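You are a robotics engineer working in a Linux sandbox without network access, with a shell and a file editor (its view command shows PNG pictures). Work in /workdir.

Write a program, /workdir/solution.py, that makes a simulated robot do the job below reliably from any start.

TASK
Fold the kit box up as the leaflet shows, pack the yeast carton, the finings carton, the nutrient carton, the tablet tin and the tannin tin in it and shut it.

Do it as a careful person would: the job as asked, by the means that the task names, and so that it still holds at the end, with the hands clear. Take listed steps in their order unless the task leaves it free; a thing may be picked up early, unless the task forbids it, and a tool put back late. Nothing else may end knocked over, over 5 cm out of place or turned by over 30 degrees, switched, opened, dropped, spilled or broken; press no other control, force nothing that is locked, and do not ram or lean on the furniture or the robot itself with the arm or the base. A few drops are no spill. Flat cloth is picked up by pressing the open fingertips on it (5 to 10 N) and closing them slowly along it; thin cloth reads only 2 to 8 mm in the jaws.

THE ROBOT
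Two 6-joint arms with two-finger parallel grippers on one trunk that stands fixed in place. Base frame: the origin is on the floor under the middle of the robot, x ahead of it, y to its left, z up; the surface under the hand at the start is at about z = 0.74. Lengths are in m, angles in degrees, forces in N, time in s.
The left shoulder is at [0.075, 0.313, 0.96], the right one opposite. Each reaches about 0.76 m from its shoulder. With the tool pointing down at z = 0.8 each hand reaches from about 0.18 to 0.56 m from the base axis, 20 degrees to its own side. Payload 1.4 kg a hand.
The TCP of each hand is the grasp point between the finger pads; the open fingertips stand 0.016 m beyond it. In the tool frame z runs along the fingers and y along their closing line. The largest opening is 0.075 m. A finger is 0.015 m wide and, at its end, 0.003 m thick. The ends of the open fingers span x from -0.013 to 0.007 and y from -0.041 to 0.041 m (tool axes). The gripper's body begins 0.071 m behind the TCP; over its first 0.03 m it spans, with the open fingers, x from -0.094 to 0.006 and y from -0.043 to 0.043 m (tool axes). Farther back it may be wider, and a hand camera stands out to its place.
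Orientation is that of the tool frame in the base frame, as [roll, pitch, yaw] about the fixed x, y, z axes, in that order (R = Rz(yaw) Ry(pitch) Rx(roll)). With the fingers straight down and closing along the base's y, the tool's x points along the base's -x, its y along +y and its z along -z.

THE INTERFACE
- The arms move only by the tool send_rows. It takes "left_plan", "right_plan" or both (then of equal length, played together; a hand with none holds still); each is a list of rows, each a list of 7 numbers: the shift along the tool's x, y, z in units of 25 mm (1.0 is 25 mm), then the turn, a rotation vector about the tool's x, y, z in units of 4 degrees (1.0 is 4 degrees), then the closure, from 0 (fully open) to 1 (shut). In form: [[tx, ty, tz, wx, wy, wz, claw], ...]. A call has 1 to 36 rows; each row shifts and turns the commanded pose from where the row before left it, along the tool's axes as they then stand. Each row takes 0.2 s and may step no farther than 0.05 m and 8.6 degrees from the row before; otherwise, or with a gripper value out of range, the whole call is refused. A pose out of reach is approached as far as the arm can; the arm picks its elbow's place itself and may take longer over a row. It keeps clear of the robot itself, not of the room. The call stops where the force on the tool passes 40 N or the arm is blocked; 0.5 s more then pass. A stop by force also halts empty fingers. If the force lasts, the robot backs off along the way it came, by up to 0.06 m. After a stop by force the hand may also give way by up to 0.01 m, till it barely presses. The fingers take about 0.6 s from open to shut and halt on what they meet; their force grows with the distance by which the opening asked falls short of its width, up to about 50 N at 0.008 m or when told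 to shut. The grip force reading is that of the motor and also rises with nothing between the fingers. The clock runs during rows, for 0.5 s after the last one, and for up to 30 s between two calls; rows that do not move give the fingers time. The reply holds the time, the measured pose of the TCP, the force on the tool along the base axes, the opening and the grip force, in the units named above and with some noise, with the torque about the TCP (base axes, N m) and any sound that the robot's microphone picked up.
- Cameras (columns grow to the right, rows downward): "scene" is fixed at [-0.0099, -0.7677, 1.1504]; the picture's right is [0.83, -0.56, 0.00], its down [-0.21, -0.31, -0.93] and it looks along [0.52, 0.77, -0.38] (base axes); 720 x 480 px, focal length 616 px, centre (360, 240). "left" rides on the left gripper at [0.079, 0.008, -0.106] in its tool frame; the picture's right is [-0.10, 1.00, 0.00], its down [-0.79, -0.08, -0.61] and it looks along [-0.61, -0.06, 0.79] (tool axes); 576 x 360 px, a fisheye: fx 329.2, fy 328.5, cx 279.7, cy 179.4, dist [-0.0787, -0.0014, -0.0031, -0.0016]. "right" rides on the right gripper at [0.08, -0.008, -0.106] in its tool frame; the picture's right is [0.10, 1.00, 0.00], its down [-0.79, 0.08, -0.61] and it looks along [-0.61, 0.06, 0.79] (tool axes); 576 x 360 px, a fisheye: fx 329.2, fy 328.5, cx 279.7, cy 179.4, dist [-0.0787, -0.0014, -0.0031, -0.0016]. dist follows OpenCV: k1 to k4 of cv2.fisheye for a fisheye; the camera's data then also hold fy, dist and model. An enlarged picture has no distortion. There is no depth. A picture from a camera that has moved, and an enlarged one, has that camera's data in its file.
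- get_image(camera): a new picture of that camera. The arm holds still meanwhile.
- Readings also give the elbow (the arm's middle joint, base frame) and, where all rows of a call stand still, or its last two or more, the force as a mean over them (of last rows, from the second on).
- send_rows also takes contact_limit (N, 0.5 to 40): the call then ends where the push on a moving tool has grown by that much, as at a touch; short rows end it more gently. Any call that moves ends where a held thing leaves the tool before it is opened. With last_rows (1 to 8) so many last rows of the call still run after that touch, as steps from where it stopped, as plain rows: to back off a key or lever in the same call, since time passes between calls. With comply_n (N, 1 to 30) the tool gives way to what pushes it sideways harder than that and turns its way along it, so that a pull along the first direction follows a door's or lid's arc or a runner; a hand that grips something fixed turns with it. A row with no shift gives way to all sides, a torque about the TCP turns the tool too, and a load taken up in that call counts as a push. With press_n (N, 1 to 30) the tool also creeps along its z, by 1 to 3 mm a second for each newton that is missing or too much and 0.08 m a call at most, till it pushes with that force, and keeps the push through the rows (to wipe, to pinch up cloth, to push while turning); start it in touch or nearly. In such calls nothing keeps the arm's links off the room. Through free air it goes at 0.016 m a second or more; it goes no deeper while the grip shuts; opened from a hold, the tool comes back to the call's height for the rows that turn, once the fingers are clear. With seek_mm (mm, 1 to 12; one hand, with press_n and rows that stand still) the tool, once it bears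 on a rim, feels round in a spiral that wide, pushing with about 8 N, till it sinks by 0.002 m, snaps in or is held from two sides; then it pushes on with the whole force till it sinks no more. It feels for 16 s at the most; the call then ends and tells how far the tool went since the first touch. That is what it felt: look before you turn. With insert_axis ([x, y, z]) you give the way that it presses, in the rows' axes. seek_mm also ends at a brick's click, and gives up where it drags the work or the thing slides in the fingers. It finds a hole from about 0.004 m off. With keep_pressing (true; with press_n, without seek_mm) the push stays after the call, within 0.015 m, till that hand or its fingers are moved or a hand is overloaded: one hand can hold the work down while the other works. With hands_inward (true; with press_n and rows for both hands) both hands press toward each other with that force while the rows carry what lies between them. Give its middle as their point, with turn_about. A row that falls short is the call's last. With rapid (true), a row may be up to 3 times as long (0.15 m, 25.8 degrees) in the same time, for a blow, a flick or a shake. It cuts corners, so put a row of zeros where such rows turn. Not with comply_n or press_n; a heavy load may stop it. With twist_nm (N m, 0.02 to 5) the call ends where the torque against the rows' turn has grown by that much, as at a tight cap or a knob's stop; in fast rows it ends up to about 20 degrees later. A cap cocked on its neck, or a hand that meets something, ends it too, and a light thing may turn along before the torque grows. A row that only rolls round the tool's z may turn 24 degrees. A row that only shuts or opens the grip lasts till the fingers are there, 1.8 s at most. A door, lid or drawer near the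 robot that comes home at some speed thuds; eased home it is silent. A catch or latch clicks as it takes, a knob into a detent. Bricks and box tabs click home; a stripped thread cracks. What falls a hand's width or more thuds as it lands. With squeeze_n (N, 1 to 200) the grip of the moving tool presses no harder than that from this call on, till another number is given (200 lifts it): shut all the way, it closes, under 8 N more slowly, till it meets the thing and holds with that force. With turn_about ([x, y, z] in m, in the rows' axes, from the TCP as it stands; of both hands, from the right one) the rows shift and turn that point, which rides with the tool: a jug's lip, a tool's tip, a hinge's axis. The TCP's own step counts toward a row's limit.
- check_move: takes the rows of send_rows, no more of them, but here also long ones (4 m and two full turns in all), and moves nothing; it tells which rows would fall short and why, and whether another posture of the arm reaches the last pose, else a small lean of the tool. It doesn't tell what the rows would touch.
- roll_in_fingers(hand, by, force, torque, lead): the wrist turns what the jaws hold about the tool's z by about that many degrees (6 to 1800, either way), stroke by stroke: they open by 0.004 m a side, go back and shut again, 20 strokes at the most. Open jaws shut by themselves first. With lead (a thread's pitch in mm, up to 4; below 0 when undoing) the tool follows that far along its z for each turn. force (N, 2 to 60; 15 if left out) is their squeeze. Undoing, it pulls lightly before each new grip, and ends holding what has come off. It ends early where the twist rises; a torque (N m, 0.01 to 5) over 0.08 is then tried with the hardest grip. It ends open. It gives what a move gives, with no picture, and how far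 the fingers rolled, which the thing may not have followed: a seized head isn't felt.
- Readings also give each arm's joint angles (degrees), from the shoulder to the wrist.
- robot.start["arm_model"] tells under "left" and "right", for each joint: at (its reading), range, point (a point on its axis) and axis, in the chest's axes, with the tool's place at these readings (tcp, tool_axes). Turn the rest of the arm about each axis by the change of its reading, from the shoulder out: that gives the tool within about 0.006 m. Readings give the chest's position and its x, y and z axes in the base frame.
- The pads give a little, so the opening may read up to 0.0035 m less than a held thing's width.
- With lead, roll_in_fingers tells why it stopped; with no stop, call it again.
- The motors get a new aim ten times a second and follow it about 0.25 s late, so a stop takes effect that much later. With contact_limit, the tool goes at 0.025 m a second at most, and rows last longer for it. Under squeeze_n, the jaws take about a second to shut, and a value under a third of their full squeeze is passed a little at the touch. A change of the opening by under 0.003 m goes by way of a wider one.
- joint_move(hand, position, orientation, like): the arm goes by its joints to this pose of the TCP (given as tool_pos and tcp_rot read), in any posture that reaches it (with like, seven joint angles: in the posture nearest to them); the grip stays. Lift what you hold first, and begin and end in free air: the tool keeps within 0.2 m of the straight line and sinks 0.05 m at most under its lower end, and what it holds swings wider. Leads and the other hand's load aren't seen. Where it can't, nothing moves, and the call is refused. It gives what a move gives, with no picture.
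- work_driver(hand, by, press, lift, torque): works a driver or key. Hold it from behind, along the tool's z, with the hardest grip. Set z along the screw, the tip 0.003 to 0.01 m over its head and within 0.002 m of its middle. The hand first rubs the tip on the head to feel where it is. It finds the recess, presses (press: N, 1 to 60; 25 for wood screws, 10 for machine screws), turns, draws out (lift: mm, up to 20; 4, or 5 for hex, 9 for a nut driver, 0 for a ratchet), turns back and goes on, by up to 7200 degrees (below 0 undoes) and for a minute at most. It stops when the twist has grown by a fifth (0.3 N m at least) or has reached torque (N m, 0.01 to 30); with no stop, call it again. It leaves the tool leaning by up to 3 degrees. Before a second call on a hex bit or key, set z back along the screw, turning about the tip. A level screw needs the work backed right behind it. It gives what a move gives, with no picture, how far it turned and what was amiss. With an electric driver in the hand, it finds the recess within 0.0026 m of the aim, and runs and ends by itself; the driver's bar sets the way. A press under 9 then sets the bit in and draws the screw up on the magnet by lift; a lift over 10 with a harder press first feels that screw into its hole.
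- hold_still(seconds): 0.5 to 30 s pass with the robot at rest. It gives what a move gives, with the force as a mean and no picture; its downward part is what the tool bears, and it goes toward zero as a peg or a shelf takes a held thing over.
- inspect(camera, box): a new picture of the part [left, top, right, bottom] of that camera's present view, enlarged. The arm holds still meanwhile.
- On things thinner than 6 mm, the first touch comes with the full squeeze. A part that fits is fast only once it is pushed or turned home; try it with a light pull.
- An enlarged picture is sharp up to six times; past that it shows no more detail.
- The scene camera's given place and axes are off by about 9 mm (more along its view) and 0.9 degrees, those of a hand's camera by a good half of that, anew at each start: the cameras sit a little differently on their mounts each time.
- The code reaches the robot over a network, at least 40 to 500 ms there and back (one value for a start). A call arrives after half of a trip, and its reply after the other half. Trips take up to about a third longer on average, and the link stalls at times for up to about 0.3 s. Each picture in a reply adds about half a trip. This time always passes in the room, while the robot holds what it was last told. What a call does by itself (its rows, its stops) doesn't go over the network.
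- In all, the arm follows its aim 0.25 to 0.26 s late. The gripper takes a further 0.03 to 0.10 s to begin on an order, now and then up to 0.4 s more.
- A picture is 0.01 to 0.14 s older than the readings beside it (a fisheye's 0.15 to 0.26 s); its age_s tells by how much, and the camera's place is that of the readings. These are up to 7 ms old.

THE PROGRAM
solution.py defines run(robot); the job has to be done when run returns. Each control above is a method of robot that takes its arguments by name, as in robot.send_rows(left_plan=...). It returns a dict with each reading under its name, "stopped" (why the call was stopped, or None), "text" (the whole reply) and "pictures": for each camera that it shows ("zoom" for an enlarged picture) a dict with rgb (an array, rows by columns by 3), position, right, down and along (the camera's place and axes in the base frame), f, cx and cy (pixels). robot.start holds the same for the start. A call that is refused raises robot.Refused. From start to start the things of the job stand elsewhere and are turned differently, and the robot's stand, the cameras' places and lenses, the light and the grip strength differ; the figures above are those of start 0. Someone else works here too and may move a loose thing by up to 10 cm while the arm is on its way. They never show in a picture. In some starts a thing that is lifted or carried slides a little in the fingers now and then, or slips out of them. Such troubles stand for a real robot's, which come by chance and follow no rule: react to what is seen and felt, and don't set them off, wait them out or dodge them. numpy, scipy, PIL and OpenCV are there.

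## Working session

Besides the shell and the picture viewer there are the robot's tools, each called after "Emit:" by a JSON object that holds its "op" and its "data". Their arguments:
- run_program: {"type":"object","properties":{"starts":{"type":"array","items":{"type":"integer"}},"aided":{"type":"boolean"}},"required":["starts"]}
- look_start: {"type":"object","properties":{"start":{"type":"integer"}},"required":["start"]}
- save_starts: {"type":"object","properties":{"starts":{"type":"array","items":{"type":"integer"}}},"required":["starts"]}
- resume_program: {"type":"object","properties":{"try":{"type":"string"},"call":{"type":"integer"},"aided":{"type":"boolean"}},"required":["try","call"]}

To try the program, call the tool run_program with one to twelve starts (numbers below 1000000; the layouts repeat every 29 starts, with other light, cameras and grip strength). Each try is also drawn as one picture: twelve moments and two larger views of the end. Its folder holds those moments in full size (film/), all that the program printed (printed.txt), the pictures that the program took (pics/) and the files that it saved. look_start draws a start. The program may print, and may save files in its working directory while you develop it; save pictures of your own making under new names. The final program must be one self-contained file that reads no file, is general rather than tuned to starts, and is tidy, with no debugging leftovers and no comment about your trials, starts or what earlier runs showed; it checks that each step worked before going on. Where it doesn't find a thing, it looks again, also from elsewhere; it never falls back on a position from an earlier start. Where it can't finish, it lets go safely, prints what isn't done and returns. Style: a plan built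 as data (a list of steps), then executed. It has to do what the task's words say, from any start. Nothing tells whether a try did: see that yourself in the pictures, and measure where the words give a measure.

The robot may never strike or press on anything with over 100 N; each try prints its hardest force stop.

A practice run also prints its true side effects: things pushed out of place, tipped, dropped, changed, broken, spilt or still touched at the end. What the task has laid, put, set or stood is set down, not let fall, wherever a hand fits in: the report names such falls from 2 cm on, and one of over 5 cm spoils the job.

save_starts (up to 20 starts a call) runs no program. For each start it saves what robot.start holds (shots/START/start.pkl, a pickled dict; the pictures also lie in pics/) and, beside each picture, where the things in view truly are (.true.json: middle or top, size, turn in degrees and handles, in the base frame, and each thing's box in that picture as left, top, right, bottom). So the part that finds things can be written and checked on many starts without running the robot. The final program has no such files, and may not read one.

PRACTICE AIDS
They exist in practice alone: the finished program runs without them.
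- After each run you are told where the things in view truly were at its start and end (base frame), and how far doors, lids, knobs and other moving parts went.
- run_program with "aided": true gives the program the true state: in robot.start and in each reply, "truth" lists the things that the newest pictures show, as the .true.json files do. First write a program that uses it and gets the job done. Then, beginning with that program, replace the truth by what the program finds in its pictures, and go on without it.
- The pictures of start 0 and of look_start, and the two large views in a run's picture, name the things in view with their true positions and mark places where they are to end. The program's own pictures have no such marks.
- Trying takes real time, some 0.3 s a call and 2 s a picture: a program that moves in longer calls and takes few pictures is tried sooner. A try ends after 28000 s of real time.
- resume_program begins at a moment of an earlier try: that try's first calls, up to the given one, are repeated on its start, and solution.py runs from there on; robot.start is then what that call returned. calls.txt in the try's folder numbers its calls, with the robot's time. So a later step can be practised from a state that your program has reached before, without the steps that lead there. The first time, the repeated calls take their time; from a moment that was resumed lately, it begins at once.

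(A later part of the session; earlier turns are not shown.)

```bash
cd /workdir/dev; sed -n 420,800p steps.py
```

```text
    def sight(self, arm, hinges, earlier):
        """A sighting of the box that shows these hinges well, from another side than the earlier ones."""
        box, blockers = self.box, self.cloud(self.other(arm))[0]
        middles = [apply(box.panel(name), [*np.mean(PANELS[name][3], 0), 0]) for name in hinges or ['floor']]
        target = 0.6 * np.mean(middles, 0) + 0.4 * apply(box.frame(), [0, 0, 0.02])

        def worth(cameras):
            apart = [np.linalg.norm(cameras[:, :3, 3] - sighting.camera[:3, 3], axis=1) for sighting in earlier]
            return view_worth(box, hinges, arm.lens, cameras, blockers) + 7 * np.min(apart + [np.full(len(cameras), 0.22)], 0)
        return Sighting(*self.view(arm, target, (0.27, 0.33), worth), self.cloud(arm)[0], blockers)

    def locate(self, arm, expected=()):
        """Look at the box from two or more places, till its place and its angles are sure; expected holds those just worked on."""
        box, sightings = self.box, []
        box.angles.update(expected)
        before, hinges = copy.deepcopy(box), [name for name in expected if name not in box.fixed]
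        for count in range(1, 6):
            sightings.append(self.sight(arm, hinges, sightings))
            if count > 1:
                fit, sure = fit_box(before, sightings, expected)
                box.place = fit.place
                box.angles.update(zip(HINGES, fit.angles))
                self.robot.say('fit', fit.agreement, sure, fit.doubtful())
                hinges = fit.doubtful() or hinges
                if sure and not fit.doubtful() or count > 3 and fit.agreement > 0.33:
                    break

    # ---- moving the box to where the arms work well
    def motions(self):
        """Shifts and turns of the box that keep it on the free table, and what each costs."""
        centre, points = self.box.frame()[:3, 3], footprint(self.box)
        steps = np.array(list(itertools.product(np.arange(-0.14, 0.15, 0.02), np.arange(-0.12, 0.25, 0.03), range(-40, 41, 10))))
        turns = Rotation.from_euler('z', steps[:, 2:], degrees=True).as_matrix()
        motions = np.tile(np.eye(4), (len(steps), 1, 1))
        motions[:, :3, :3], motions[:, :3, 3] = turns, centre + steps * [1, 1, 0] - turns @ centre
        moved = points @ turns.transpose(0, 2, 1) + motions[:, None, :3, 3]
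        now, end = self.room.margin(points).min(), self.room.margin(moved).min(1)
        fits = (end >= min(now, 0.01)) & (self.room.margin((moved + points) / 2).min(1) >= min(now, 0.01) - 0.005)
        fits &= centre[0] + steps[:, 0] >= min(centre[0], self.room.edge + 0.085)
        length, beyond = np.linalg.norm(steps * [1, 1, 0.002], axis=1), np.maximum(0, self.room.edge + 0.01 - moved[..., 0].min(1))
        cost = np.where(length > 1e-6, 0.03 + 0.2 * length, 0.0) + 2 * np.maximum(0, 0.03 - end) + 0.7 * beyond
        return motions[fits], cost[fits]

    def arrange(self, *needs):
        """Move the box, if need be more than once, to where all needs are best met; each need is a list of options."""
        first = inv(self.box.frame())

        def rate(motions):
            moved = motions @ self.box.frame() @ first
            return np.min([np.max([option.rate(self.room, moved) for option in need], 0) for need in needs], 0)
        for enough in (0.07, 0.02, -0.02):
            if rate(np.eye(4)[None])[0] > enough and self.room.margin(footprint(self.box)).min() > enough / 9:
                return
            grips = [grip for grip in self.slide_options() + self.drag_options() if grip.rate(self.room)[0] + grip.cost > -0.05]
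            if not grips:
                return
            motions, cost = self.motions()
            turned = motions[:, 0, 0] < 0.999
            holds = np.array([np.minimum(grip.rate(self.room, motions), grip.rate(self.room)) - 9 * turned * (grip.how['move'] == self.drag)
                              for grip in grips])
            chosen = np.argmax(np.minimum(rate(motions), np.where(holds.max(0) > -0.15, holds.max(0) + 0.12, -9)) - cost)
            self.robot.say('arrange', rate(np.eye(4)[None]), rate(motions[[chosen]]), (apply(motions[chosen], self.box.frame()[:3, 3]) - self.box.frame()[:3, 3]) * 1000, np.degrees(rotvec(motions[chosen][:3, :3])[2]))
            if np.allclose(motions[chosen], np.eye(4)):
                return
            grip, motion = grips[np.argmax(holds[:, chosen])], motions[chosen]
            self.park(self.other(grip.arm))
            grip.how['move'](grip, motion)
            self.box.set_frame(motion @ self.box.frame())
            self.locate(grip.arm)

    def slide_options(self):
        """Ways to move the box by a side wall that stands free of the lid."""
        return [Option(arm, [backed(way, 0.04), way], self.box, (name,), abs(lean) / 1000, move=self.slide)
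                for name in ('side+', 'side-') if self.box.angles[name] > 50 and self.lid_angle() < 80
                for arm, side, lean in itertools.product(self.arms, (1, -1), (0, -30, 30))
                for way in [wall_grip(self.box, name, 0.0, side, lean)]]

    def drag_options(self):
        """Ways to shift the empty box with the open fingertips pressed on its floor."""
        if self.box.angles['back'] > 25:
            return []
        flat = max(self.box.angles['side+'], self.box.angles['side-']) < 50
        ways = [Way(self.box.frame() @ hand([x, 0.055 if flat else 0.015, CARD], -UP, turn(UP, yaw) @ [1, 0, 0]), 0.07 if flat else 0.05)
                for x, yaw in itertools.product((0.0, -0.04, 0.04), range(0, 360, 90 if flat else 45))]
        return [Option(arm, [lifted(way, 0.04), way], self.box, (), 0.0 if flat else 0.12, move=self.drag) for arm in self.arms for way in ways]

    def drag(self, grip, motion):
        arm, mover, (above, way) = grip.arm, self.mover, grip.ways
        self.travel(arm, above)
        mover.line(arm, lifted(way, 0.006), 0.012, free=True)
        start, end = Way(way.tool, way.opening, -6 * UP), Way(motion @ way.tool, way.opening, -6 * UP)
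        mover.follow(arm, [lifted(way, 0.002), Way(way.tool, way.opening, -3 * UP), start])
        shift = (end.tool - start.tool)[:3, 3]
        start.force = end.force = start.force + 2 * shift / (np.linalg.norm(shift) + 0.005)
        mover.follow(arm, between(start, end, 0.008, 2.5), rest=3)
        self.let_up(arm)

    def take_wall(self, grip):
        arm, (above, way) = grip.arm, grip.ways[:2]
        self.travel(arm, above)
        self.mover.line(arm, way, 0.012, free=True)
        self.mover.trim(arm, 0.002)
        self.squeeze(arm, Way(way.tool, 0.0), 20)

    def leave_wall(self, arm, way):
        self.mover.follow(arm, [way], rest=4)
        self.mover.line(arm, backed(way, 0.05), free=True)

    def slide(self, grip, motion):
        arm, mover, way = grip.arm, self.mover, grip.ways[1]
        self.take_wall(grip)
        start, end = Way(lifted(way, 0.003).tool, 0.0), Way(motion @ lifted(way, 0.003).tool, 0.0)
        mover.follow(arm, [start] + between(start, end, 0.01, 3), rest=2)
        mover.trim(arm, 0.003, 1)
        self.leave_wall(arm, Way(motion @ way.tool, way.opening))

    # ---- folding a flap with one hand
    def flap_options(self, name):
        options = []
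        for arm, along, side, lean in itertools.product(self.arms, FLAPS[name][1], (1, -1), (42, 36, 30) if name == 'top' else (49, 42, 35)):
            if name in ('top', 'front') and along * side < 0:
                continue
            c = Crease(self.box, name, along, side)
            ways = [c.way(0, 0.06, lift=0.045), c.way(-6, 0.06), c.way(lean + 2, 0.045), c.way(lean, 0.003)]
            if name == 'front':
                c.pin = -0.014
                ways = [c.way(0, FULL_OPENING, lift=0.06), c.way(-6, 0.06), c.way(lean + 2, 0.053)]
            elif self.folded(name) > 66:
                c.pin, lean = FLAPS[name][0] + 0.006, min(lean, 42)
                ways[2:] = [c.way(lean - 4, 0.05), c.way(lean - 4, 0.02)]
            touch = {'top': ('top', 'inner'), 'front': ('front', 'top', 'inner', 'front ear+', 'front ear-')}.get(name, (name,))
            kind = (name, arm.side, along, side)
            cost = (42 - lean) / 300 if name == 'top' else (49 - lean) / 140 + abs(along - np.mean(FLAPS[name][1])) / 3
            options.append(Option(arm, ways, self.box, touch, cost + 0.012 * self.tried[kind], crease=c, lean=lean, kind=kind))
        return options

    def squeeze(self, arm, way, force):
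        self.mover.follow(arm, [way], rest=6, squeeze_n=force)

    def stroke(self, arm, name, crease, lean):
        """Grip a flap between its edge and its crease, and lean the hand toward the parent panel."""
        mover, length, rest = self.mover, FLAPS[name][0], self.folded(name)
        flat, reach = rest < 20, length * np.cos(np.radians(rest))
        crease.frame, crease.level, crease.pin = self.box.frame(), 0.0, 0.009
        wide = reach + crease.pin + 0.008 + min(rest, 30) / 10000
        if name == 'front':
            crease.pin, wide = -0.014, FULL_OPENING
            mover.line(arm, crease.way(-2.8, wide, lift=0.014), free=True)
            crease.pin = 0.011
        mover.line(arm, crease.way(-2.8, wide, lift=0.007), 0.006, free=True)
        mover.trim(arm)
        mover.follow(arm, [crease.way(-2.8, wide, lift=0.003), crease.way(-2.8, wide, lift=0.001)]
                     + [crease.way(-2.8, wide, force, 0.4) for force in (3, 3, 6, 12)])
        press, share = (21, 0.8 if name == 'front' else 0.45) if flat else (14, 0.7)
        crease.pin, crease.level, tilt = crease.measure(arm)
        arm.rebase(crease.way(tilt, wide))
        mover.follow(arm, [crease.way(tilt, wide, press, share)])
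        press -= np.clip(arm.force[2] - press - 1, 0, 6)
        crease.pin, ask = 0.003, reach - (0.005 if name == 'top' and flat else 0.007 if rest < 25 else 0.01)
        self.squeeze(arm, crease.way(tilt, reach - 0.002, press, share, pull=2 * flat, ask=ask), 20)
        while flat and arm.opening > reach + 0.001 and share > 0.2:
            share -= 0.16
            mover.follow(arm, [crease.way(tilt, reach - 0.002, press, share, ask=ask)], rest=3)
        leaned = 0
        crease.pin, span = crease.measure(arm)[0], arm.opening
        if not flat or span > reach - 0.0055:
            leaned = min(lean, FLAPS[name][2] - np.degrees(np.arccos(min(1, span / length))))
            mover.follow(arm, [crease.way(tilt, span, press, 0.8, pull=2 * flat, ask=ask)]
                         + [crease.way(tilt + t, span, press - t * (press - 10) / 50, 1, pull=2 * flat, ask=ask)
                            for t in np.linspace(2, leaned + 3, 10)])
        if name not in ('top', 'front') and rest > 16:
            leaned, ask = self.close_on(arm, name, crease, leaned, lean, ask)
        (crease.pin, height, tilt), span = crease.measure(arm), arm.opening
        if span < 0.006:
            back, held = -6, arm.tool()
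            mover.follow(arm, [Way(crease.turned(t - tilt) @ held, 0.0, -3 * UP) for t in np.linspace(tilt, back, 8)])
        else:
            back = max(0.0, leaned - 22 - rest / 3)
            mover.follow(arm, [crease.way(t, span, 6, ask=ask) for t in np.linspace(leaned, back, 7)])
        crease.level = max(crease.level, min(crease.measure(arm)[1], 0.02))
        crease.pin, wide = crease.measure(arm)[0], span + 0.024
        crease.pin += 0.008
        mover.follow(arm, [crease.way(back, span + (wide - span) * s, lift=lift, ask=min(wide, FULL_OPENING))
                           for s, lift in ((0.4, 0.002), (1, 0.006), (1, 0.012))]
                     + [crease.way(back * (1 - s), wide, lift=0.012 + 0.036 * s, ask=min(wide, FULL_OPENING)) for s in (0.25, 0.5, 0.75, 1)])

    def close_on(self, arm, name, crease, leaned, lean, ask):
        """Close the jaws step by step, so that the outer one sweeps the flap up; returns the hand's lean and the opening asked."""
        length, _, farthest = FLAPS[name]
        crease.pin = crease.measure(arm)[0]
        while arm.opening > 0.005:
            span, held, ask = arm.opening, ask, max(0.0, min(ask - 0.004, arm.opening - 0.012))
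            crease.pin += 0.001
            tilts = np.linspace(leaned, min(lean, farthest - np.degrees(np.arccos(ask / length))), 4)[1:]
            if tilts[-1] < leaned:
                self.mover.follow(arm, [crease.way(t, span, 9, ask=held) for t in tilts])
            leaned = tilts[-1]
            self.squeeze(arm, crease.way(leaned + 1, max(0.003, ask + 0.003), 9, ask=ask), 30)
            if arm.opening > span - 0.004:
                break
        return leaned, ask

    def overfold(self, arm, name, crease, lean):
        """Pin the parent panel well inside the crease and close the jaws, so that the flap goes far past upright."""
        mover, length, rest = self.mover, FLAPS[name][0], self.folded(name)
        crease.frame, crease.level, crease.pin = self.box.frame(), 0.0, length + 0.007
        tilts = np.linspace(14, max(14, crease.sweeping(length, rest, lean)[0] - 6), 20)
        pins = (0.072 - length * np.cos(np.radians(rest - tilts))) / np.cos(np.radians(tilts))
        tilt = tilts[(pins >= crease.pin) | (tilts == tilts[0])][-1]
        crease.pin = min(crease.pin, pins[tilts == tilt][0])
        mover.line(arm, crease.way(0, FULL_OPENING, lift=0.06), free=True)
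        mover.follow(arm, [crease.way(tilt * s, FULL_OPENING, lift=0.006 + 0.054 * (1 - s)) for s in np.linspace(0.15, 1, 7)], free=True)
        mover.follow(arm, [crease.way(tilt, FULL_OPENING, lift=0.002)] + [crease.way(tilt, FULL_OPENING, force) for force in (3, 8, 14)])
        crease.pin = crease.measure(arm)[0]

        def holding(fold):
            return crease.way(*crease.sweeping(length, fold, lean), np.interp(fold, [110, 150], [14, 22]), np.interp(fold, [120, 165], [1, 0.4]))
        first = next(fold for fold in np.arange(rest + 5, 122, 3) if fold > 112 or crease.sweeping(length, fold, lean)[1] < FULL_OPENING)
        if mover.follow(arm, between(mover.here(arm), holding(first)) + [holding(fold) for fold in np.linspace(first, 122, 4)[1:]], squeeze_n=25):
            mover.follow(arm, [holding(122)] * 2)
        crease.pin = crease.measure(arm)[0]
        for fold in (145, 160, 170):
            self.squeeze(arm, holding(fold), 25)
        crease.pin = crease.measure(arm)[0]
        mover.follow(arm, [crease.way(t, min(span, FULL_OPENING), 5) for t, span in
                           [crease.sweeping(length, fold, lean) for fold in (135, 115, 95)] + [(22, FULL_OPENING), (15, FULL_OPENING)]]
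                     + [crease.way(15 * (1 - s), FULL_OPENING, lift=0.06 * s) for s in (0.1, 0.25, 0.5, 0.75, 1)])

    def folded(self, name):
        return self.box.angles[name] + (self.box.angles['inner'] if name == 'top' else 0)

    def fold_flap(self, name, least):
        """Crease a flap, stroke by stroke, till it rests at this angle or more."""
        for _ in range(16):
            rest = self.folded(name)
            if rest > least:
                return True
            self.arrange(self.flap_options(name))
            option = self.best(self.flap_options(name))
            arm, crease, lean = option.arm, option.how['crease'], option.how['lean']
            self.robot.say(name, option.how['kind'], lean, option.rate(self.room))
            self.make_way(option)
            self.travel(arm, option.ways[0])
            if rest > 66:
                self.overfold(arm, name, crease, lean)
                least, expected = least - 1, max(rest, 88)
            else:
                self.stroke(arm, name, crease, lean)
                expected = max(rest, min(rest + 15 if rest < 16 else 75, 0.55 * FLAPS[name][2]))
            self.locate(arm, {'top': expected - self.box.angles['inner'], 'inner': self.box.angles['inner']} if name == 'top' else {name: expected})
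            if self.folded(name) < rest + 3:
                self.tried[option.how['kind']] += 1
                least -= rest > least - 6
        return False

    def fold_sides(self, least):
        """The side wall that is the easier to get at comes first; the box can then be moved by it."""
        names = sorted(('side+', 'side-'), key=lambda name: -self.best(self.flap_options(name)).rate(self.room)[0])
        return all(self.fold_flap(name, least) for name in names)

    # ---- work for two hands
    def arm_at(self, end):
        """The arm on whose side the box's back (1) or front (-1) lies."""
        return self.left if end * np.cos(self.box.place[2]) > 0 else self.right

    def hold_options(self, end, points, holds=HOLDS):
        arm, options = self.arm_at(end), []
        for point, (lean, swing, side) in itertools.product(points, holds):
            away, kind = turn(UP, swing if arm is self.left else -swing) @ [0, end, 0], (arm.side, lean, swing, side)
            options.append(Option(arm, hold_ways(self.box, point, away, lean, side), self.box, (), lean / 5000 + 0.04 * self.tried[kind],
                                  0.007, kind=kind))
        best = max(option.cap - option.cost for option in options)
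        return [option for option in options if option.cap - option.cost > best - 0.1]

    def hold_down(self, hold, force, above=0.012):
        """Press the shut fingertips on the flat card; tells whether they got there."""
        def at(lift, press=0.0):
            return Way(lifted(hold.ways[-1], lift).tool, 0.0, [0, 0, -press])
        arm = hold.arm
        self.robot.say('hold', hold.how, hold.cap, apply(inv(self.box.frame()) @ hold.ways[-1].tool, [0, 0, TIP]) * 1000)
        self.make_way(hold)
        self.travel(arm, at(above))
        stopped = self.mover.follow(arm, [at(lift) for lift in np.arange(above - 0.006, 0.004, -0.006)]
                                    + [at(0.002), at(0, 3), at(0, 3), at(0, force / 2), at(0, force)], rest=2)
        if not stopped and abs(arm.force[2] - force) > 3:
            self.mover.follow(arm, [at(0, 2 * force - arm.force[2])], rest=2)
        miss = apply(arm.tool(), [0, 0, TIP]) - apply(hold.ways[-1].tool, [0, 0, TIP])
        if stopped or miss[2] > 0.009 or np.linalg.norm(miss) > 0.022:
            self.robot.say('hold failed', miss * 1000)
            self.tried[hold.how.get('kind')] += 1
            self.let_up(arm)
            self.locate(arm)
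            return False
        return True

    def let_up(self, arm):
        here = arm.tool()
        away = unit(UP - here[:3, 2])
        self.mover.follow(arm, [Way(pose(position=away * lift) @ here, arm.asked) for lift in (0.004, 0.012, 0.03, 0.05, 0.07)])

    def ear_options(self, name, flat):
        """Ways for the arm at the ear's end of the box to turn it."""
        options, end = [], PANELS[name][2][1]
        spans = ((90, 150), (90, 90), (150, 150), (45, 45)) if flat else ((0, 90), (25, 90), (0, 55), (25, 55))
        for side, (rank, turns), lean in itertools.product((1, -1), enumerate(spans), (0, 20, 32, 41)):
            how = (flat, side, turns, lean * end)
            options.append(Option(self.arm_at(end), ear_ways(self.box, name, *how, True), self.box, (name, PANELS[name][0])[:1 + flat],
                                  rank / 80 + lean / 700 + 0.03 * self.tried[name, how], how=how))
        return options

    def turn_ear(self, name, least=62):
        """One hand holds the floor down, the other sweeps the ear in."""
        flat = least > 70

        def holds():
            return self.hold_options(-PANELS[name][2][1], [(0, y) for y in (-0.055, -0.025, 0.0, 0.025, 0.055)])
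        for attempt in range(6):
            if self.box.angles[name] > least - 2 * attempt:
                return True
            self.arrange([Pairs(holds(), self.ear_options(name, flat))])
            hold, work = self.best_pair(holds(), self.ear_options(name, flat))
            arm = work.arm
            self.robot.say(name, arm.side, work.how['how'], work.cap)
            if not self.hold_down(hold, 18):
                continue
            self.tried[name, work.how['how']] += 1
            self.travel(arm, work.ways[0])
            ways = ear_ways(self.box, name, *work.how['how'])
            self.mover.line(arm, ways[1], 0.012, free=True)
            self.mover.follow(arm, ways[2:8])
            self.mover.follow(arm, ways[8:-6])
            self.mover.follow(arm, ways[-6:])
            self.let_up(hold.arm)
            self.park(hold.arm)
            self.locate(arm, {name: 93 if flat else 68})
        return self.box.angles[name] > least - 10

    def front_options(self, hinge, rest, ends):
        """Ways for the arm before the box to get a finger under a wall; ends gives the poses that follow."""
        options = []
        for side, along in itertools.product((1, -1), (0.0, -0.025, 0.025) if hinge == -END_Y else (-0.045, -0.03, 0.03, 0.045)):
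            front = Front(self.box, along, side, hinge)
            options.append(Option(self.arm_at(-1), front.nearing(rest)[::2] + ends(front), self.box,
                                  ('inner', 'top', 'front', 'front ear+', 'front ear-'), abs(along) * (hinge == -END_Y), front=front))
        return options

    def pulling_options(self):
        return [Option(self.arm_at(-1), [inner_grip(self.box, along, side, give, front, 0.03) for front in (0, 52)], self.box,
                       ('inner', 'top', 'front'), abs(along) + (give - 0.2) / 4, how=(along, side, give))
                for side, along, give in itertools.product((1, -1), (0.0, -0.025, 0.025), (0.2, 0.45))]

    def pull_front(self):
        """Lift the front wall off the table by the inner wall that stands on it."""
        mover, work, rest = self.mover, self.best(self.pulling_options()), self.box.angles['front']
        arm = work.arm
        self.robot.say('pull', work.how, work.rate(self.room))

        def grip(*how):
            return inner_grip(self.box, *work.how['how'], *how)
        self.travel(arm, backed(grip(rest, 0.036), 0.04))
        mover.line(arm, grip(rest, 0.036), 0.01, free=True)
        self.squeeze(arm, grip(rest), 45)
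        mover.follow(arm, [grip(front, 0.0, np.interp(front, [rest, 20], [2, 5.5])) for front in np.linspace(rest + 3, 54, 13)], rest=2)
        mover.follow(arm, [grip(front, 0.0, (front - 30) / 6) for front in np.linspace(50, 30, 6)] + [grip(30, 0.036)], rest=4)
        mover.line(arm, backed(grip(30, 0.036), 0.04), free=True)
        self.locate(arm, {'front': 28, 'top': self.box.angles['top'], 'inner': self.box.angles['inner']})

    def steer(self, arm, front, goal):
        """Correct the push by how far the wall is off its goal; returns the wall's angle."""
        angle, radius = front.measure(arm)
        front.push = np.clip(front.push + (angle - goal) * 0.1, -5, 5)
        self.robot.say('   goal', goal, 'est', angle, 'r', radius * 1000, 'push', front.push)
        return angle

    def hold_for(self, places, holds, works, *needs):
        """The arm behind the box holds the card down at one of the places, for one of the works; returns that work, or None."""
        self.arrange([Pairs(self.hold_options(1, places, holds), works())], *needs)
        hold, work = self.best_pair(self.hold_options(1, places, holds), works())
        return work if self.hold_down(hold, 20) else None

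    def push_up(self, work, rest, goal):
```

```bash
cd /workdir/dev; sed -n 800,1127p steps.py
```

```text
    def push_up(self, work, rest, goal):
        """Get a finger under the wall and push it up to the goal."""
        arm, front, angle = work.arm, work.how['front'], rest
        front.frame = self.box.frame()
        self.robot.say('push up', front.along, front.camera_side)
        self.travel(arm, front.nearing(rest)[0])
        for way in front.nearing(rest)[1:]:
            self.mover.line(arm, way, 0.01, free=True)
        for mark in np.arange(goal, rest + 12, -13)[::-1]:
            self.mover.follow(arm, [front.raising(a, rest) for a in np.linspace(angle, mark, int((mark - angle) / 4) + 2)[1:]])
            angle = mark
            self.steer(arm, front, mark)
        return arm, front

    def crease_top(self, least):
        """Bend the crease at the front wall's top; a push square to the inner wall leaves that wall's own crease as it is."""
        for attempt in range(4):
            if self.folded('top') > least - 2 * attempt or not self.fold_flap('top', 13):
                break
            rest, goal = self.folded('top'), 118 + 3 * attempt
            work = self.hold_for([(x, -0.106) for x in (0.0, 0.01, -0.01)], [hold for hold in HOLDS if not hold[2] or hold[0] > 30],
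                                 lambda: self.front_options(TOP_Y, rest, lambda front: [front.raising(80, rest), front.raising(goal, rest)]))
            if not work:
                continue
            arm, front = self.push_up(work, rest, goal)
            for _ in range(2):
                if self.steer(arm, front, goal) < goal - 5:
                    self.mover.follow(arm, [front.raising(goal, rest)] * 2)
            front.push = 0.0
            self.mover.follow(arm, [front.raising(angle, 70) for angle in np.linspace(goal, 58, 10)] + front.nearing(55)[1::-1])
            self.let_up(self.other(arm))
            self.park(self.other(arm))
            self.locate(arm, {'top': 64 - self.box.angles['inner'], 'inner': self.box.angles['inner']})
        return self.folded('top') > least - 8

    def roll_front(self):
        """Raise the front wall, roll its inner wall in and lock the tabs."""
        angles = self.box.angles

        def works():
            return self.front_options(-END_Y, max(angles['front'], 25), lambda front: [front.rolling(front.STEEP), front.rolling(30), front.rolling(2, 0.015)])
        for attempt in range(7):
            if 'front' in self.box.fixed or attempt > 2 and not self.fold_flap('front', 15):
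                break
            work = self.hold_for([(0, y) for y in (-0.015, 0.005, 0.025, 0.05)], HOLDS, works, *[self.pulling_options()] * int(angles['front'] < 15))
            if not work:
                continue
            if angles['front'] < 15:
                self.pull_front()
            if angles['front'] < 15:
                self.let_up(self.other(work.arm))
                continue
            arm, front = work.arm, work.how['front']
            if angles['front'] > 78 and self.folded('top') > 155:
                self.travel(arm, front.astride(0.018, 0.04, 0.075))
                self.mover.line(arm, front.astride(0.018, 0.04, 0.02), 0.01)
                locked = self.lock_front(arm, front)
            else:
                self.mover.clicks = 0
                self.push_up(work, angles['front'], 80)
                locked = self.straddle(arm, front) and self.lock_front(arm, front)
            height = front.height(arm)
            self.mover.follow(arm, [front.astride(0.012, opening, height) for opening in [arm.opening + 0.004] * 3 + [0.034] * 3])
            self.let_up(self.other(arm))
            self.mover.line(arm, front.astride(0.012, 0.034, 0.09), free=True)
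            self.park(self.other(arm))
            if locked:
                self.box.fixed |= {'front', 'top', 'front ear+', 'front ear-'}
            self.locate(arm, ROLLED if locked else {'front': 48, 'top': 55, 'inner': 50})
        return 'front' in self.box.fixed

    def straddle(self, arm, front):
        """Roll the inner wall in, till the hand stands astride the doubled wall."""
        mover = self.mover

        def move(way):
            steps = between(mover.here(arm), way, 0.005, 4)
            mover.follow(arm, [Way(step.tool, opening, way.force) for step, opening in
                               zip(steps + steps[-1:], [arm.asked] + [step.opening for step in steps])], squeeze_n=45)
        for lean in (front.STEEP, 48, 38, 28, 17, 6):
            for _ in range(2):
                move(front.rolling(lean))
                if self.steer(arm, front, front.upright(lean)) < front.upright(lean) + 5:
                    break
        for _ in range(3):
            for press in (0, 3, 6):
                move(front.rolling(5, front.radius - 0.02, press))
                self.steer(arm, front, front.upright(5))
                if front.height(arm) < 0.026:
                    return True
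            for opening in (0.03, 0.026, 0.022, 0.018):
                self.squeeze(arm, front.way((0.002, front.height(arm)), 2, opening, (front.push / 3, -10)), 45)
                if front.height(arm) < 0.026:
                    return True
            front.push /= 2
            mover.follow(arm, [front.way((0.008, front.height(arm) + 0.003), 5, opening) for opening in (0.018, 0.018, 0.03, 0.036)])
        return False

    def lock_front(self, arm, front):
        """One hand, astride the rolled wall, squeezes it till its tabs stand over the slots; the other presses them home."""
        mover, other = self.mover, self.other(arm)

        def astride(opening, ask, height=None, press=0.0, lean=0.0):
            return front.astride(opening, ask, height or front.height(arm), press, lean)
        mover.follow(arm, [astride(0.02, arm.asked)], rest=2)
        for lean in (0, 4, -4):
            mover.line(arm, astride(0.018, 0.026, 0.008), 0.005, rest=2)
            self.squeeze(arm, astride(0.01, 0.0, press=-3, lean=lean), 200)
            if arm.opening < 0.0098:
                break
        shut, slack = arm.opening, 0.0002
        if not 0.006 < shut < 0.013:
            return False
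        for reach in (0.0, 0.006, -0.005):
            for _ in range(3):
                mover.follow(arm, [astride(0.01, shut + slack)], rest=5)
                if arm.opening < shut + 0.001 and arm.grip < 18:
                    break
                slack += 0.0004 if arm.grip >= 18 else -0.0004
                self.squeeze(arm, astride(0.01, 0.0), 200)
            if mover.clicks >= 2:
                break
            self.let_up(other)
            self.press_ridge(other, front, reach)
            if mover.clicks >= 2:
                break
            self.squeeze(arm, astride(0.01, 0.0), 200)
        return mover.clicks >= 2

    def ridge_options(self, arm, alongs, behind, reach=0.0):
        """Ways to lay a finger across the rolled wall's top, from behind it (1) or from before it (-1)."""
        options = []
        for along, swing, (lean, camera) in itertools.product(alongs, (0, 20, -20), ((55, 90), (55, -90), (46, 90), (46, -90), (36, 0))):
            slant = turn(UP, swing + 90 - 90 * behind) @ turn([-1, 0, 0], lean)
            tool = hand(np.zeros(3), slant @ -UP, slant @ turn(UP, camera) @ [0, -1, 0])
            edges = finger_edges(tool, 0.0)
            onward = behind * edges[:, 1]
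            lowest = edges[np.argmax(onward - 2 * edges[:, 2] - (onward > onward[edges[:, 2].argmin()] + 0.013 + reach))]
            way = Way(self.box.frame() @ pose(position=[along, 0.005 - END_Y + 0.001 * behind, 0.0545] - lowest) @ tool, 0.0)
            options.append(Option(arm, [lifted(way, 0.015), way], self.box, ('front', 'top', 'inner', 'front ear+', 'front ear-'),
                                  abs(swing) / 1000 + (lean == 46) * 0.03))
        return options

    def press_ridge(self, arm, front, reach):
        """Press the rolled wall's top down till both tabs have clicked."""
        mover, beside = self.mover, self.cloud(self.other(arm))
        ridge = max(self.ridge_options(arm, front.camera_side * np.array([0.06, 0.074]), 1, reach),
                    key=lambda o: min(o.rate(self.room)[0], self.room.apart(self.room.postures(arm, o.ways)[1], beside) + 0.1 - o.cost))
        above, way = ridge.ways
        self.robot.say('ridge', ridge.rate(self.room), self.room.apart(self.room.postures(arm, ridge.ways)[1], beside), ridge.cost)
        onward = self.box.frame()[:3, :3] @ [0, -1, 0]
        behind = Way(pose(position=-0.04 * onward + 0.01 * UP) @ above.tool, 0.0)
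        mover.line(arm, lifted(behind, 0.015), free=True)
        mover.line(arm, above, 0.012, free=True)
        mover.trim(arm, 0.002)
        mover.follow(arm, [lifted(way, 0.009), lifted(way, 0.004)] + [Way(way.tool, 0.0, [0, 0, -3])] * 2)
        for press in (9, 15, 22):
            if mover.clicks < 2 and arm.tool()[2, 3] > way.tool[2, 3] - 0.012:
                mover.follow(arm, [Way(way.tool, 0.0, (press - less) * (0.25 * onward - UP)) for less in (3, 0)], rest=3)
        mover.follow(arm, [Way(way.tool, 0.0, -5 * UP), way, above])

    # ---- the lid
    def floor_holds(self):
        return self.hold_options(-1, [(0, y) for y in (0.0, 0.02, 0.035)])

    def pushing_options(self, marks):
        options = []
        for camera, swing in itertools.product((60, -60, 90, -90, 120, -120), (0, -20, 20, -40, 40)):
            lid = Lid(self.box, camera, swing)
            ways = lid.nearing(*marks(lid)[0][:3]) + [lid.way(*mark) for mark in marks(lid)]
            option = Option(self.arm_at(1), ways, self.box, ('back', 'lid', 'flap', 'wing+', 'wing-', 'back ear+', 'back ear-', 'side+', 'side-'),
                            abs(swing) / 1000 + abs(abs(camera) - 90) / 1000, lid=lid, marks=marks)
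            option.keep_off([Slab(self.box.frame(), [-1, -1, -1], [1, 1, 0])])
            options.append(option)
        return options

    def push_lid(self, option):
        arm, lid = option.arm, option.how['lid']
        self.robot.say('push', option.rate(self.room), option.cost, lid.camera, lid.swing)
        self.travel(arm, option.ways[0])
        marks = option.how['marks'](lid)
        for way in lid.nearing(*marks[0][:3])[1:]:
            self.mover.line(arm, way, 0.012, free=True)
        for pair in zip(marks, marks[1:]):
            self.mover.follow(arm, lid.path(*pair))
        return marks[-1]

    def raise_back(self):
        """One hand holds the floor down, the other gets under the lid and pushes the back wall upright."""
        angles, hold = self.box.angles, None
        for _ in range(7):
            if angles['back'] > 32:
                break
            flat = self.lid_angle() < 8
            marks = Lid.prising if flat else Lid.raising
            if hold is None:
                self.arrange(self.floor_holds(), self.pushing_options(marks))
                hold = self.best(self.floor_holds())
                if not self.hold_down(hold, 20):
                    hold = None
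                    continue
            work = self.best(self.pushing_options(marks))
            arm, lid = work.arm, work.how['lid']
            back = [(18, 12, lid.FOOT, 0)] if flat else [(65, 10, 0.09, 0), (46, 3, lid.FAR, 0)]
            self.mover.follow(arm, lid.path(self.push_lid(work), *back))
            for way in lid.nearing(*back[-1][:3])[::-1]:
                self.mover.line(arm, way, free=True)
            self.locate(arm, {'back': 14 if flat else 42, 'lid': 5})
        if hold:
            self.let_up(hold.arm)
        return angles['back'] > 32

    def ridge_holds(self):
        holds = self.ridge_options(self.arm_at(-1), (0.0, -0.03, 0.03), -1)
        for hold in holds:
            hold.keep_off([Slab(self.box.panel('flap', back=90, lid=55), [-WING_X, FLAP_Y, 0], [WING_X, FLAP_END, CARD])])
        return holds

    def tuck_options(self):
        options = []
        for along, side in itertools.product((0.0, -0.02, 0.02), (1, -1)):
            tuck = Tuck(self.box, along, side)
            options.append(Option(self.arm_at(-1), [lifted(tuck.way(0, 0.02), 0.04), tuck.way(0.4), tuck.way(1), tuck.seated(0.02)],
                                  self.box, HINGES, abs(along), tuck=tuck))
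        return options

    def lower_lid(self):
        """One hand holds the front wall down while the other pushes the lid over, till its wings are inside the box."""
        self.arrange(self.ridge_holds(), self.pushing_options(Lid.shutting), self.tuck_options())
        hold, work = self.best(self.ridge_holds()), self.best(self.pushing_options(Lid.shutting))
        self.robot.say('shut', hold.rate(self.room), work.rate(self.room))
        if not self.hold_down(hold, 16):
            return None
        arm, lid = work.arm, work.how['lid']
        back, angle, radius, push = self.push_lid(work)
        for _ in range(4):
            short = angle - lid.measure(arm)
            self.robot.say('  short', short, push)
            if short < 3:
                break
            push += min(0.2 * short, 2.0)
            self.mover.follow(arm, [lid.way(back, angle, radius, push)], rest=2)
        if short > 5:
            self.let_up(hold.arm)
            return None
        self.mover.follow(arm, [lid.way(90, angle, radius, 5.5)], rest=2)
        self.let_up(hold.arm)
        self.locate(hold.arm, {'back': 90, 'lid': 60, 'flap': self.box.angles['flap']})
        return lid

    def tuck_flap(self, lid):
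        """One hand keeps the lid down while the other leads the flap in behind the front wall."""
        mover, work = self.mover, self.best(self.tuck_options())
        arm, tuck, other = work.arm, work.how['tuck'], self.other(work.arm)
        self.robot.say('tuck', work.rate(self.room), tuck.along, tuck.camera_side)
        tuck.take()
        self.travel(arm, lifted(tuck.way(0, 0.02), 0.04))
        mover.line(arm, tuck.way(0, 0.012), 0.012, free=True)
        mover.trim(arm, 0.002)
        mover.line(arm, tuck.way(0), 0.004)

        def both(ways, shares, pushes):
            holds = [lid.way(90, max(58, tuck.lid(share) - 2), lid.NEAR, 5, push) for share, push in zip(shares, pushes)]
            mover.send({hand: hand.aims(rows + rows[-1:]) for hand, rows in ((arm, ways), (other, holds))})

        def carry(shares):
            both([tuck.way(share) for share in shares], shares, [tuck.stage(share)[2].real for share in shares])
            short = tuck.measure(arm)[0] - tuck.stage(shares[-1])[0]
            self.robot.say('   share', shares[-1], 'short', short * 1000, 'elev', tuck.measure(arm)[1], tuck.stage(shares[-1])[1], tuck.more)
            tuck.more = np.clip(tuck.more + 250 * short, -4, 5)
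            return short
        marks = (0, 0.2, 0.4, 0.56, 0.68)
        for a, b in zip(marks, marks[1:]):
            short = carry(np.linspace(a, b, 6)[1:])
        for _ in range(3):
            if short > 0.003:
                short = carry([marks[-1]] * 2)
        carry(np.linspace(marks[-1], 1, 7)[1:])
        ways = between(tuck.way(1), tuck.seated(0.02), 0.002)
        both(ways, [1] * len(ways), np.linspace(tuck.stage(1)[2].real, 0, len(ways) + 1)[1:])
        mover.follow(other, [lid.way(90, 78, radius, off=off) for radius, off in ((lid.NEAR, 0.003), (lid.NEAR, 0.012), (0.07, 0.02), (lid.TOP, 0.015))])
        mover.follow(other, [lid.way(90, angle, lid.TOP, push) for angle, push in ((76, 0), (78, 1), (80, 3), (81, 5))], rest=2)
        steps = ((0.017, 2, 82, 5), (0.013, 3, 83, 5), (0.008, 3, 84, 5), (0.002, 3, 84, 6), (-0.005, 2, 85, 6), (-0.015, 0, 85, 6), (-0.04, 0, 85, 6))
        mover.send({arm: arm.aims([tuck.seated(depth, pull) for depth, pull, _, _ in steps + steps[-1:]]),
                    other: other.aims([lid.way(90, angle, lid.TOP, push) for _, _, angle, push in steps + steps[-1:]])})
        mover.follow(other, [lid.way(90, angle, lid.TOP, push) for angle, push in ((87, 8), (89, 11), (90, 14))], rest=3)
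        mover.follow(other, [lid.way(90, 90, lid.TOP, push) for push in (9, 4, 0)])
        self.let_up(other)

    def press_lid(self):
        """Press the tucked lid home, near its front edge; returns the arm that did it."""
        def options():
            top = apply(self.box.panel('lid'), [0, FLAP_Y - 0.025, 0])
            return [Option(arm, [lifted(way, 0.02), way], self.box, PANELS, lean / 1000)
                    for arm, lean, yaw, side in itertools.product(self.arms, (0, 20, 35), range(0, 360, 45), (1, -1))
                    for slant in [turn(UP, yaw) @ turn([1, 0, 0], lean)] for way in [Way(hand(top, slant @ -UP, slant @ [side, 0, 0]), 0.0)]]
        option = self.best(options())
        arm, (above, way) = option.arm, option.ways
        self.park(self.other(arm))
        self.travel(arm, above)
        down = Way(lifted(way, self.box.table + WALL + CARD - apply(way.tool, [0, 0, TIP])[2]).tool, 0.0, -6 * UP)
        self.mover.follow(arm, between(above, down, 0.005) + [Way(down.tool, 0.0, -press * UP) for press in (10, 14)], rest=3)
        self.mover.follow(arm, [down])
        self.let_up(arm)
        return arm

    def lid_angle(self):
        return self.box.angles['back'] + self.box.angles['lid']

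    def shut_lid(self):
        """Lower the lid, tuck its flap in and press it home."""
        box, pressed, pusher = self.box, False, self.arm_at(1)
        for _ in range(9):
            if self.lid_angle() > 176 and pressed:
                return True
            pressed = self.lid_angle() > 160
            if pressed:
                self.locate(self.press_lid(), SHUT)
                continue
            lid = self.lower_lid()
            if lid:
                self.tuck_flap(lid)
            else:
                self.let_up(pusher)
            box.angles.update(back=60, lid=60, flap=90 if lid else box.angles['flap'])
            self.park(pusher)
            self.locate(self.other(pusher), SHUT if lid else {'back': 50, 'lid': 30})
        return False
```

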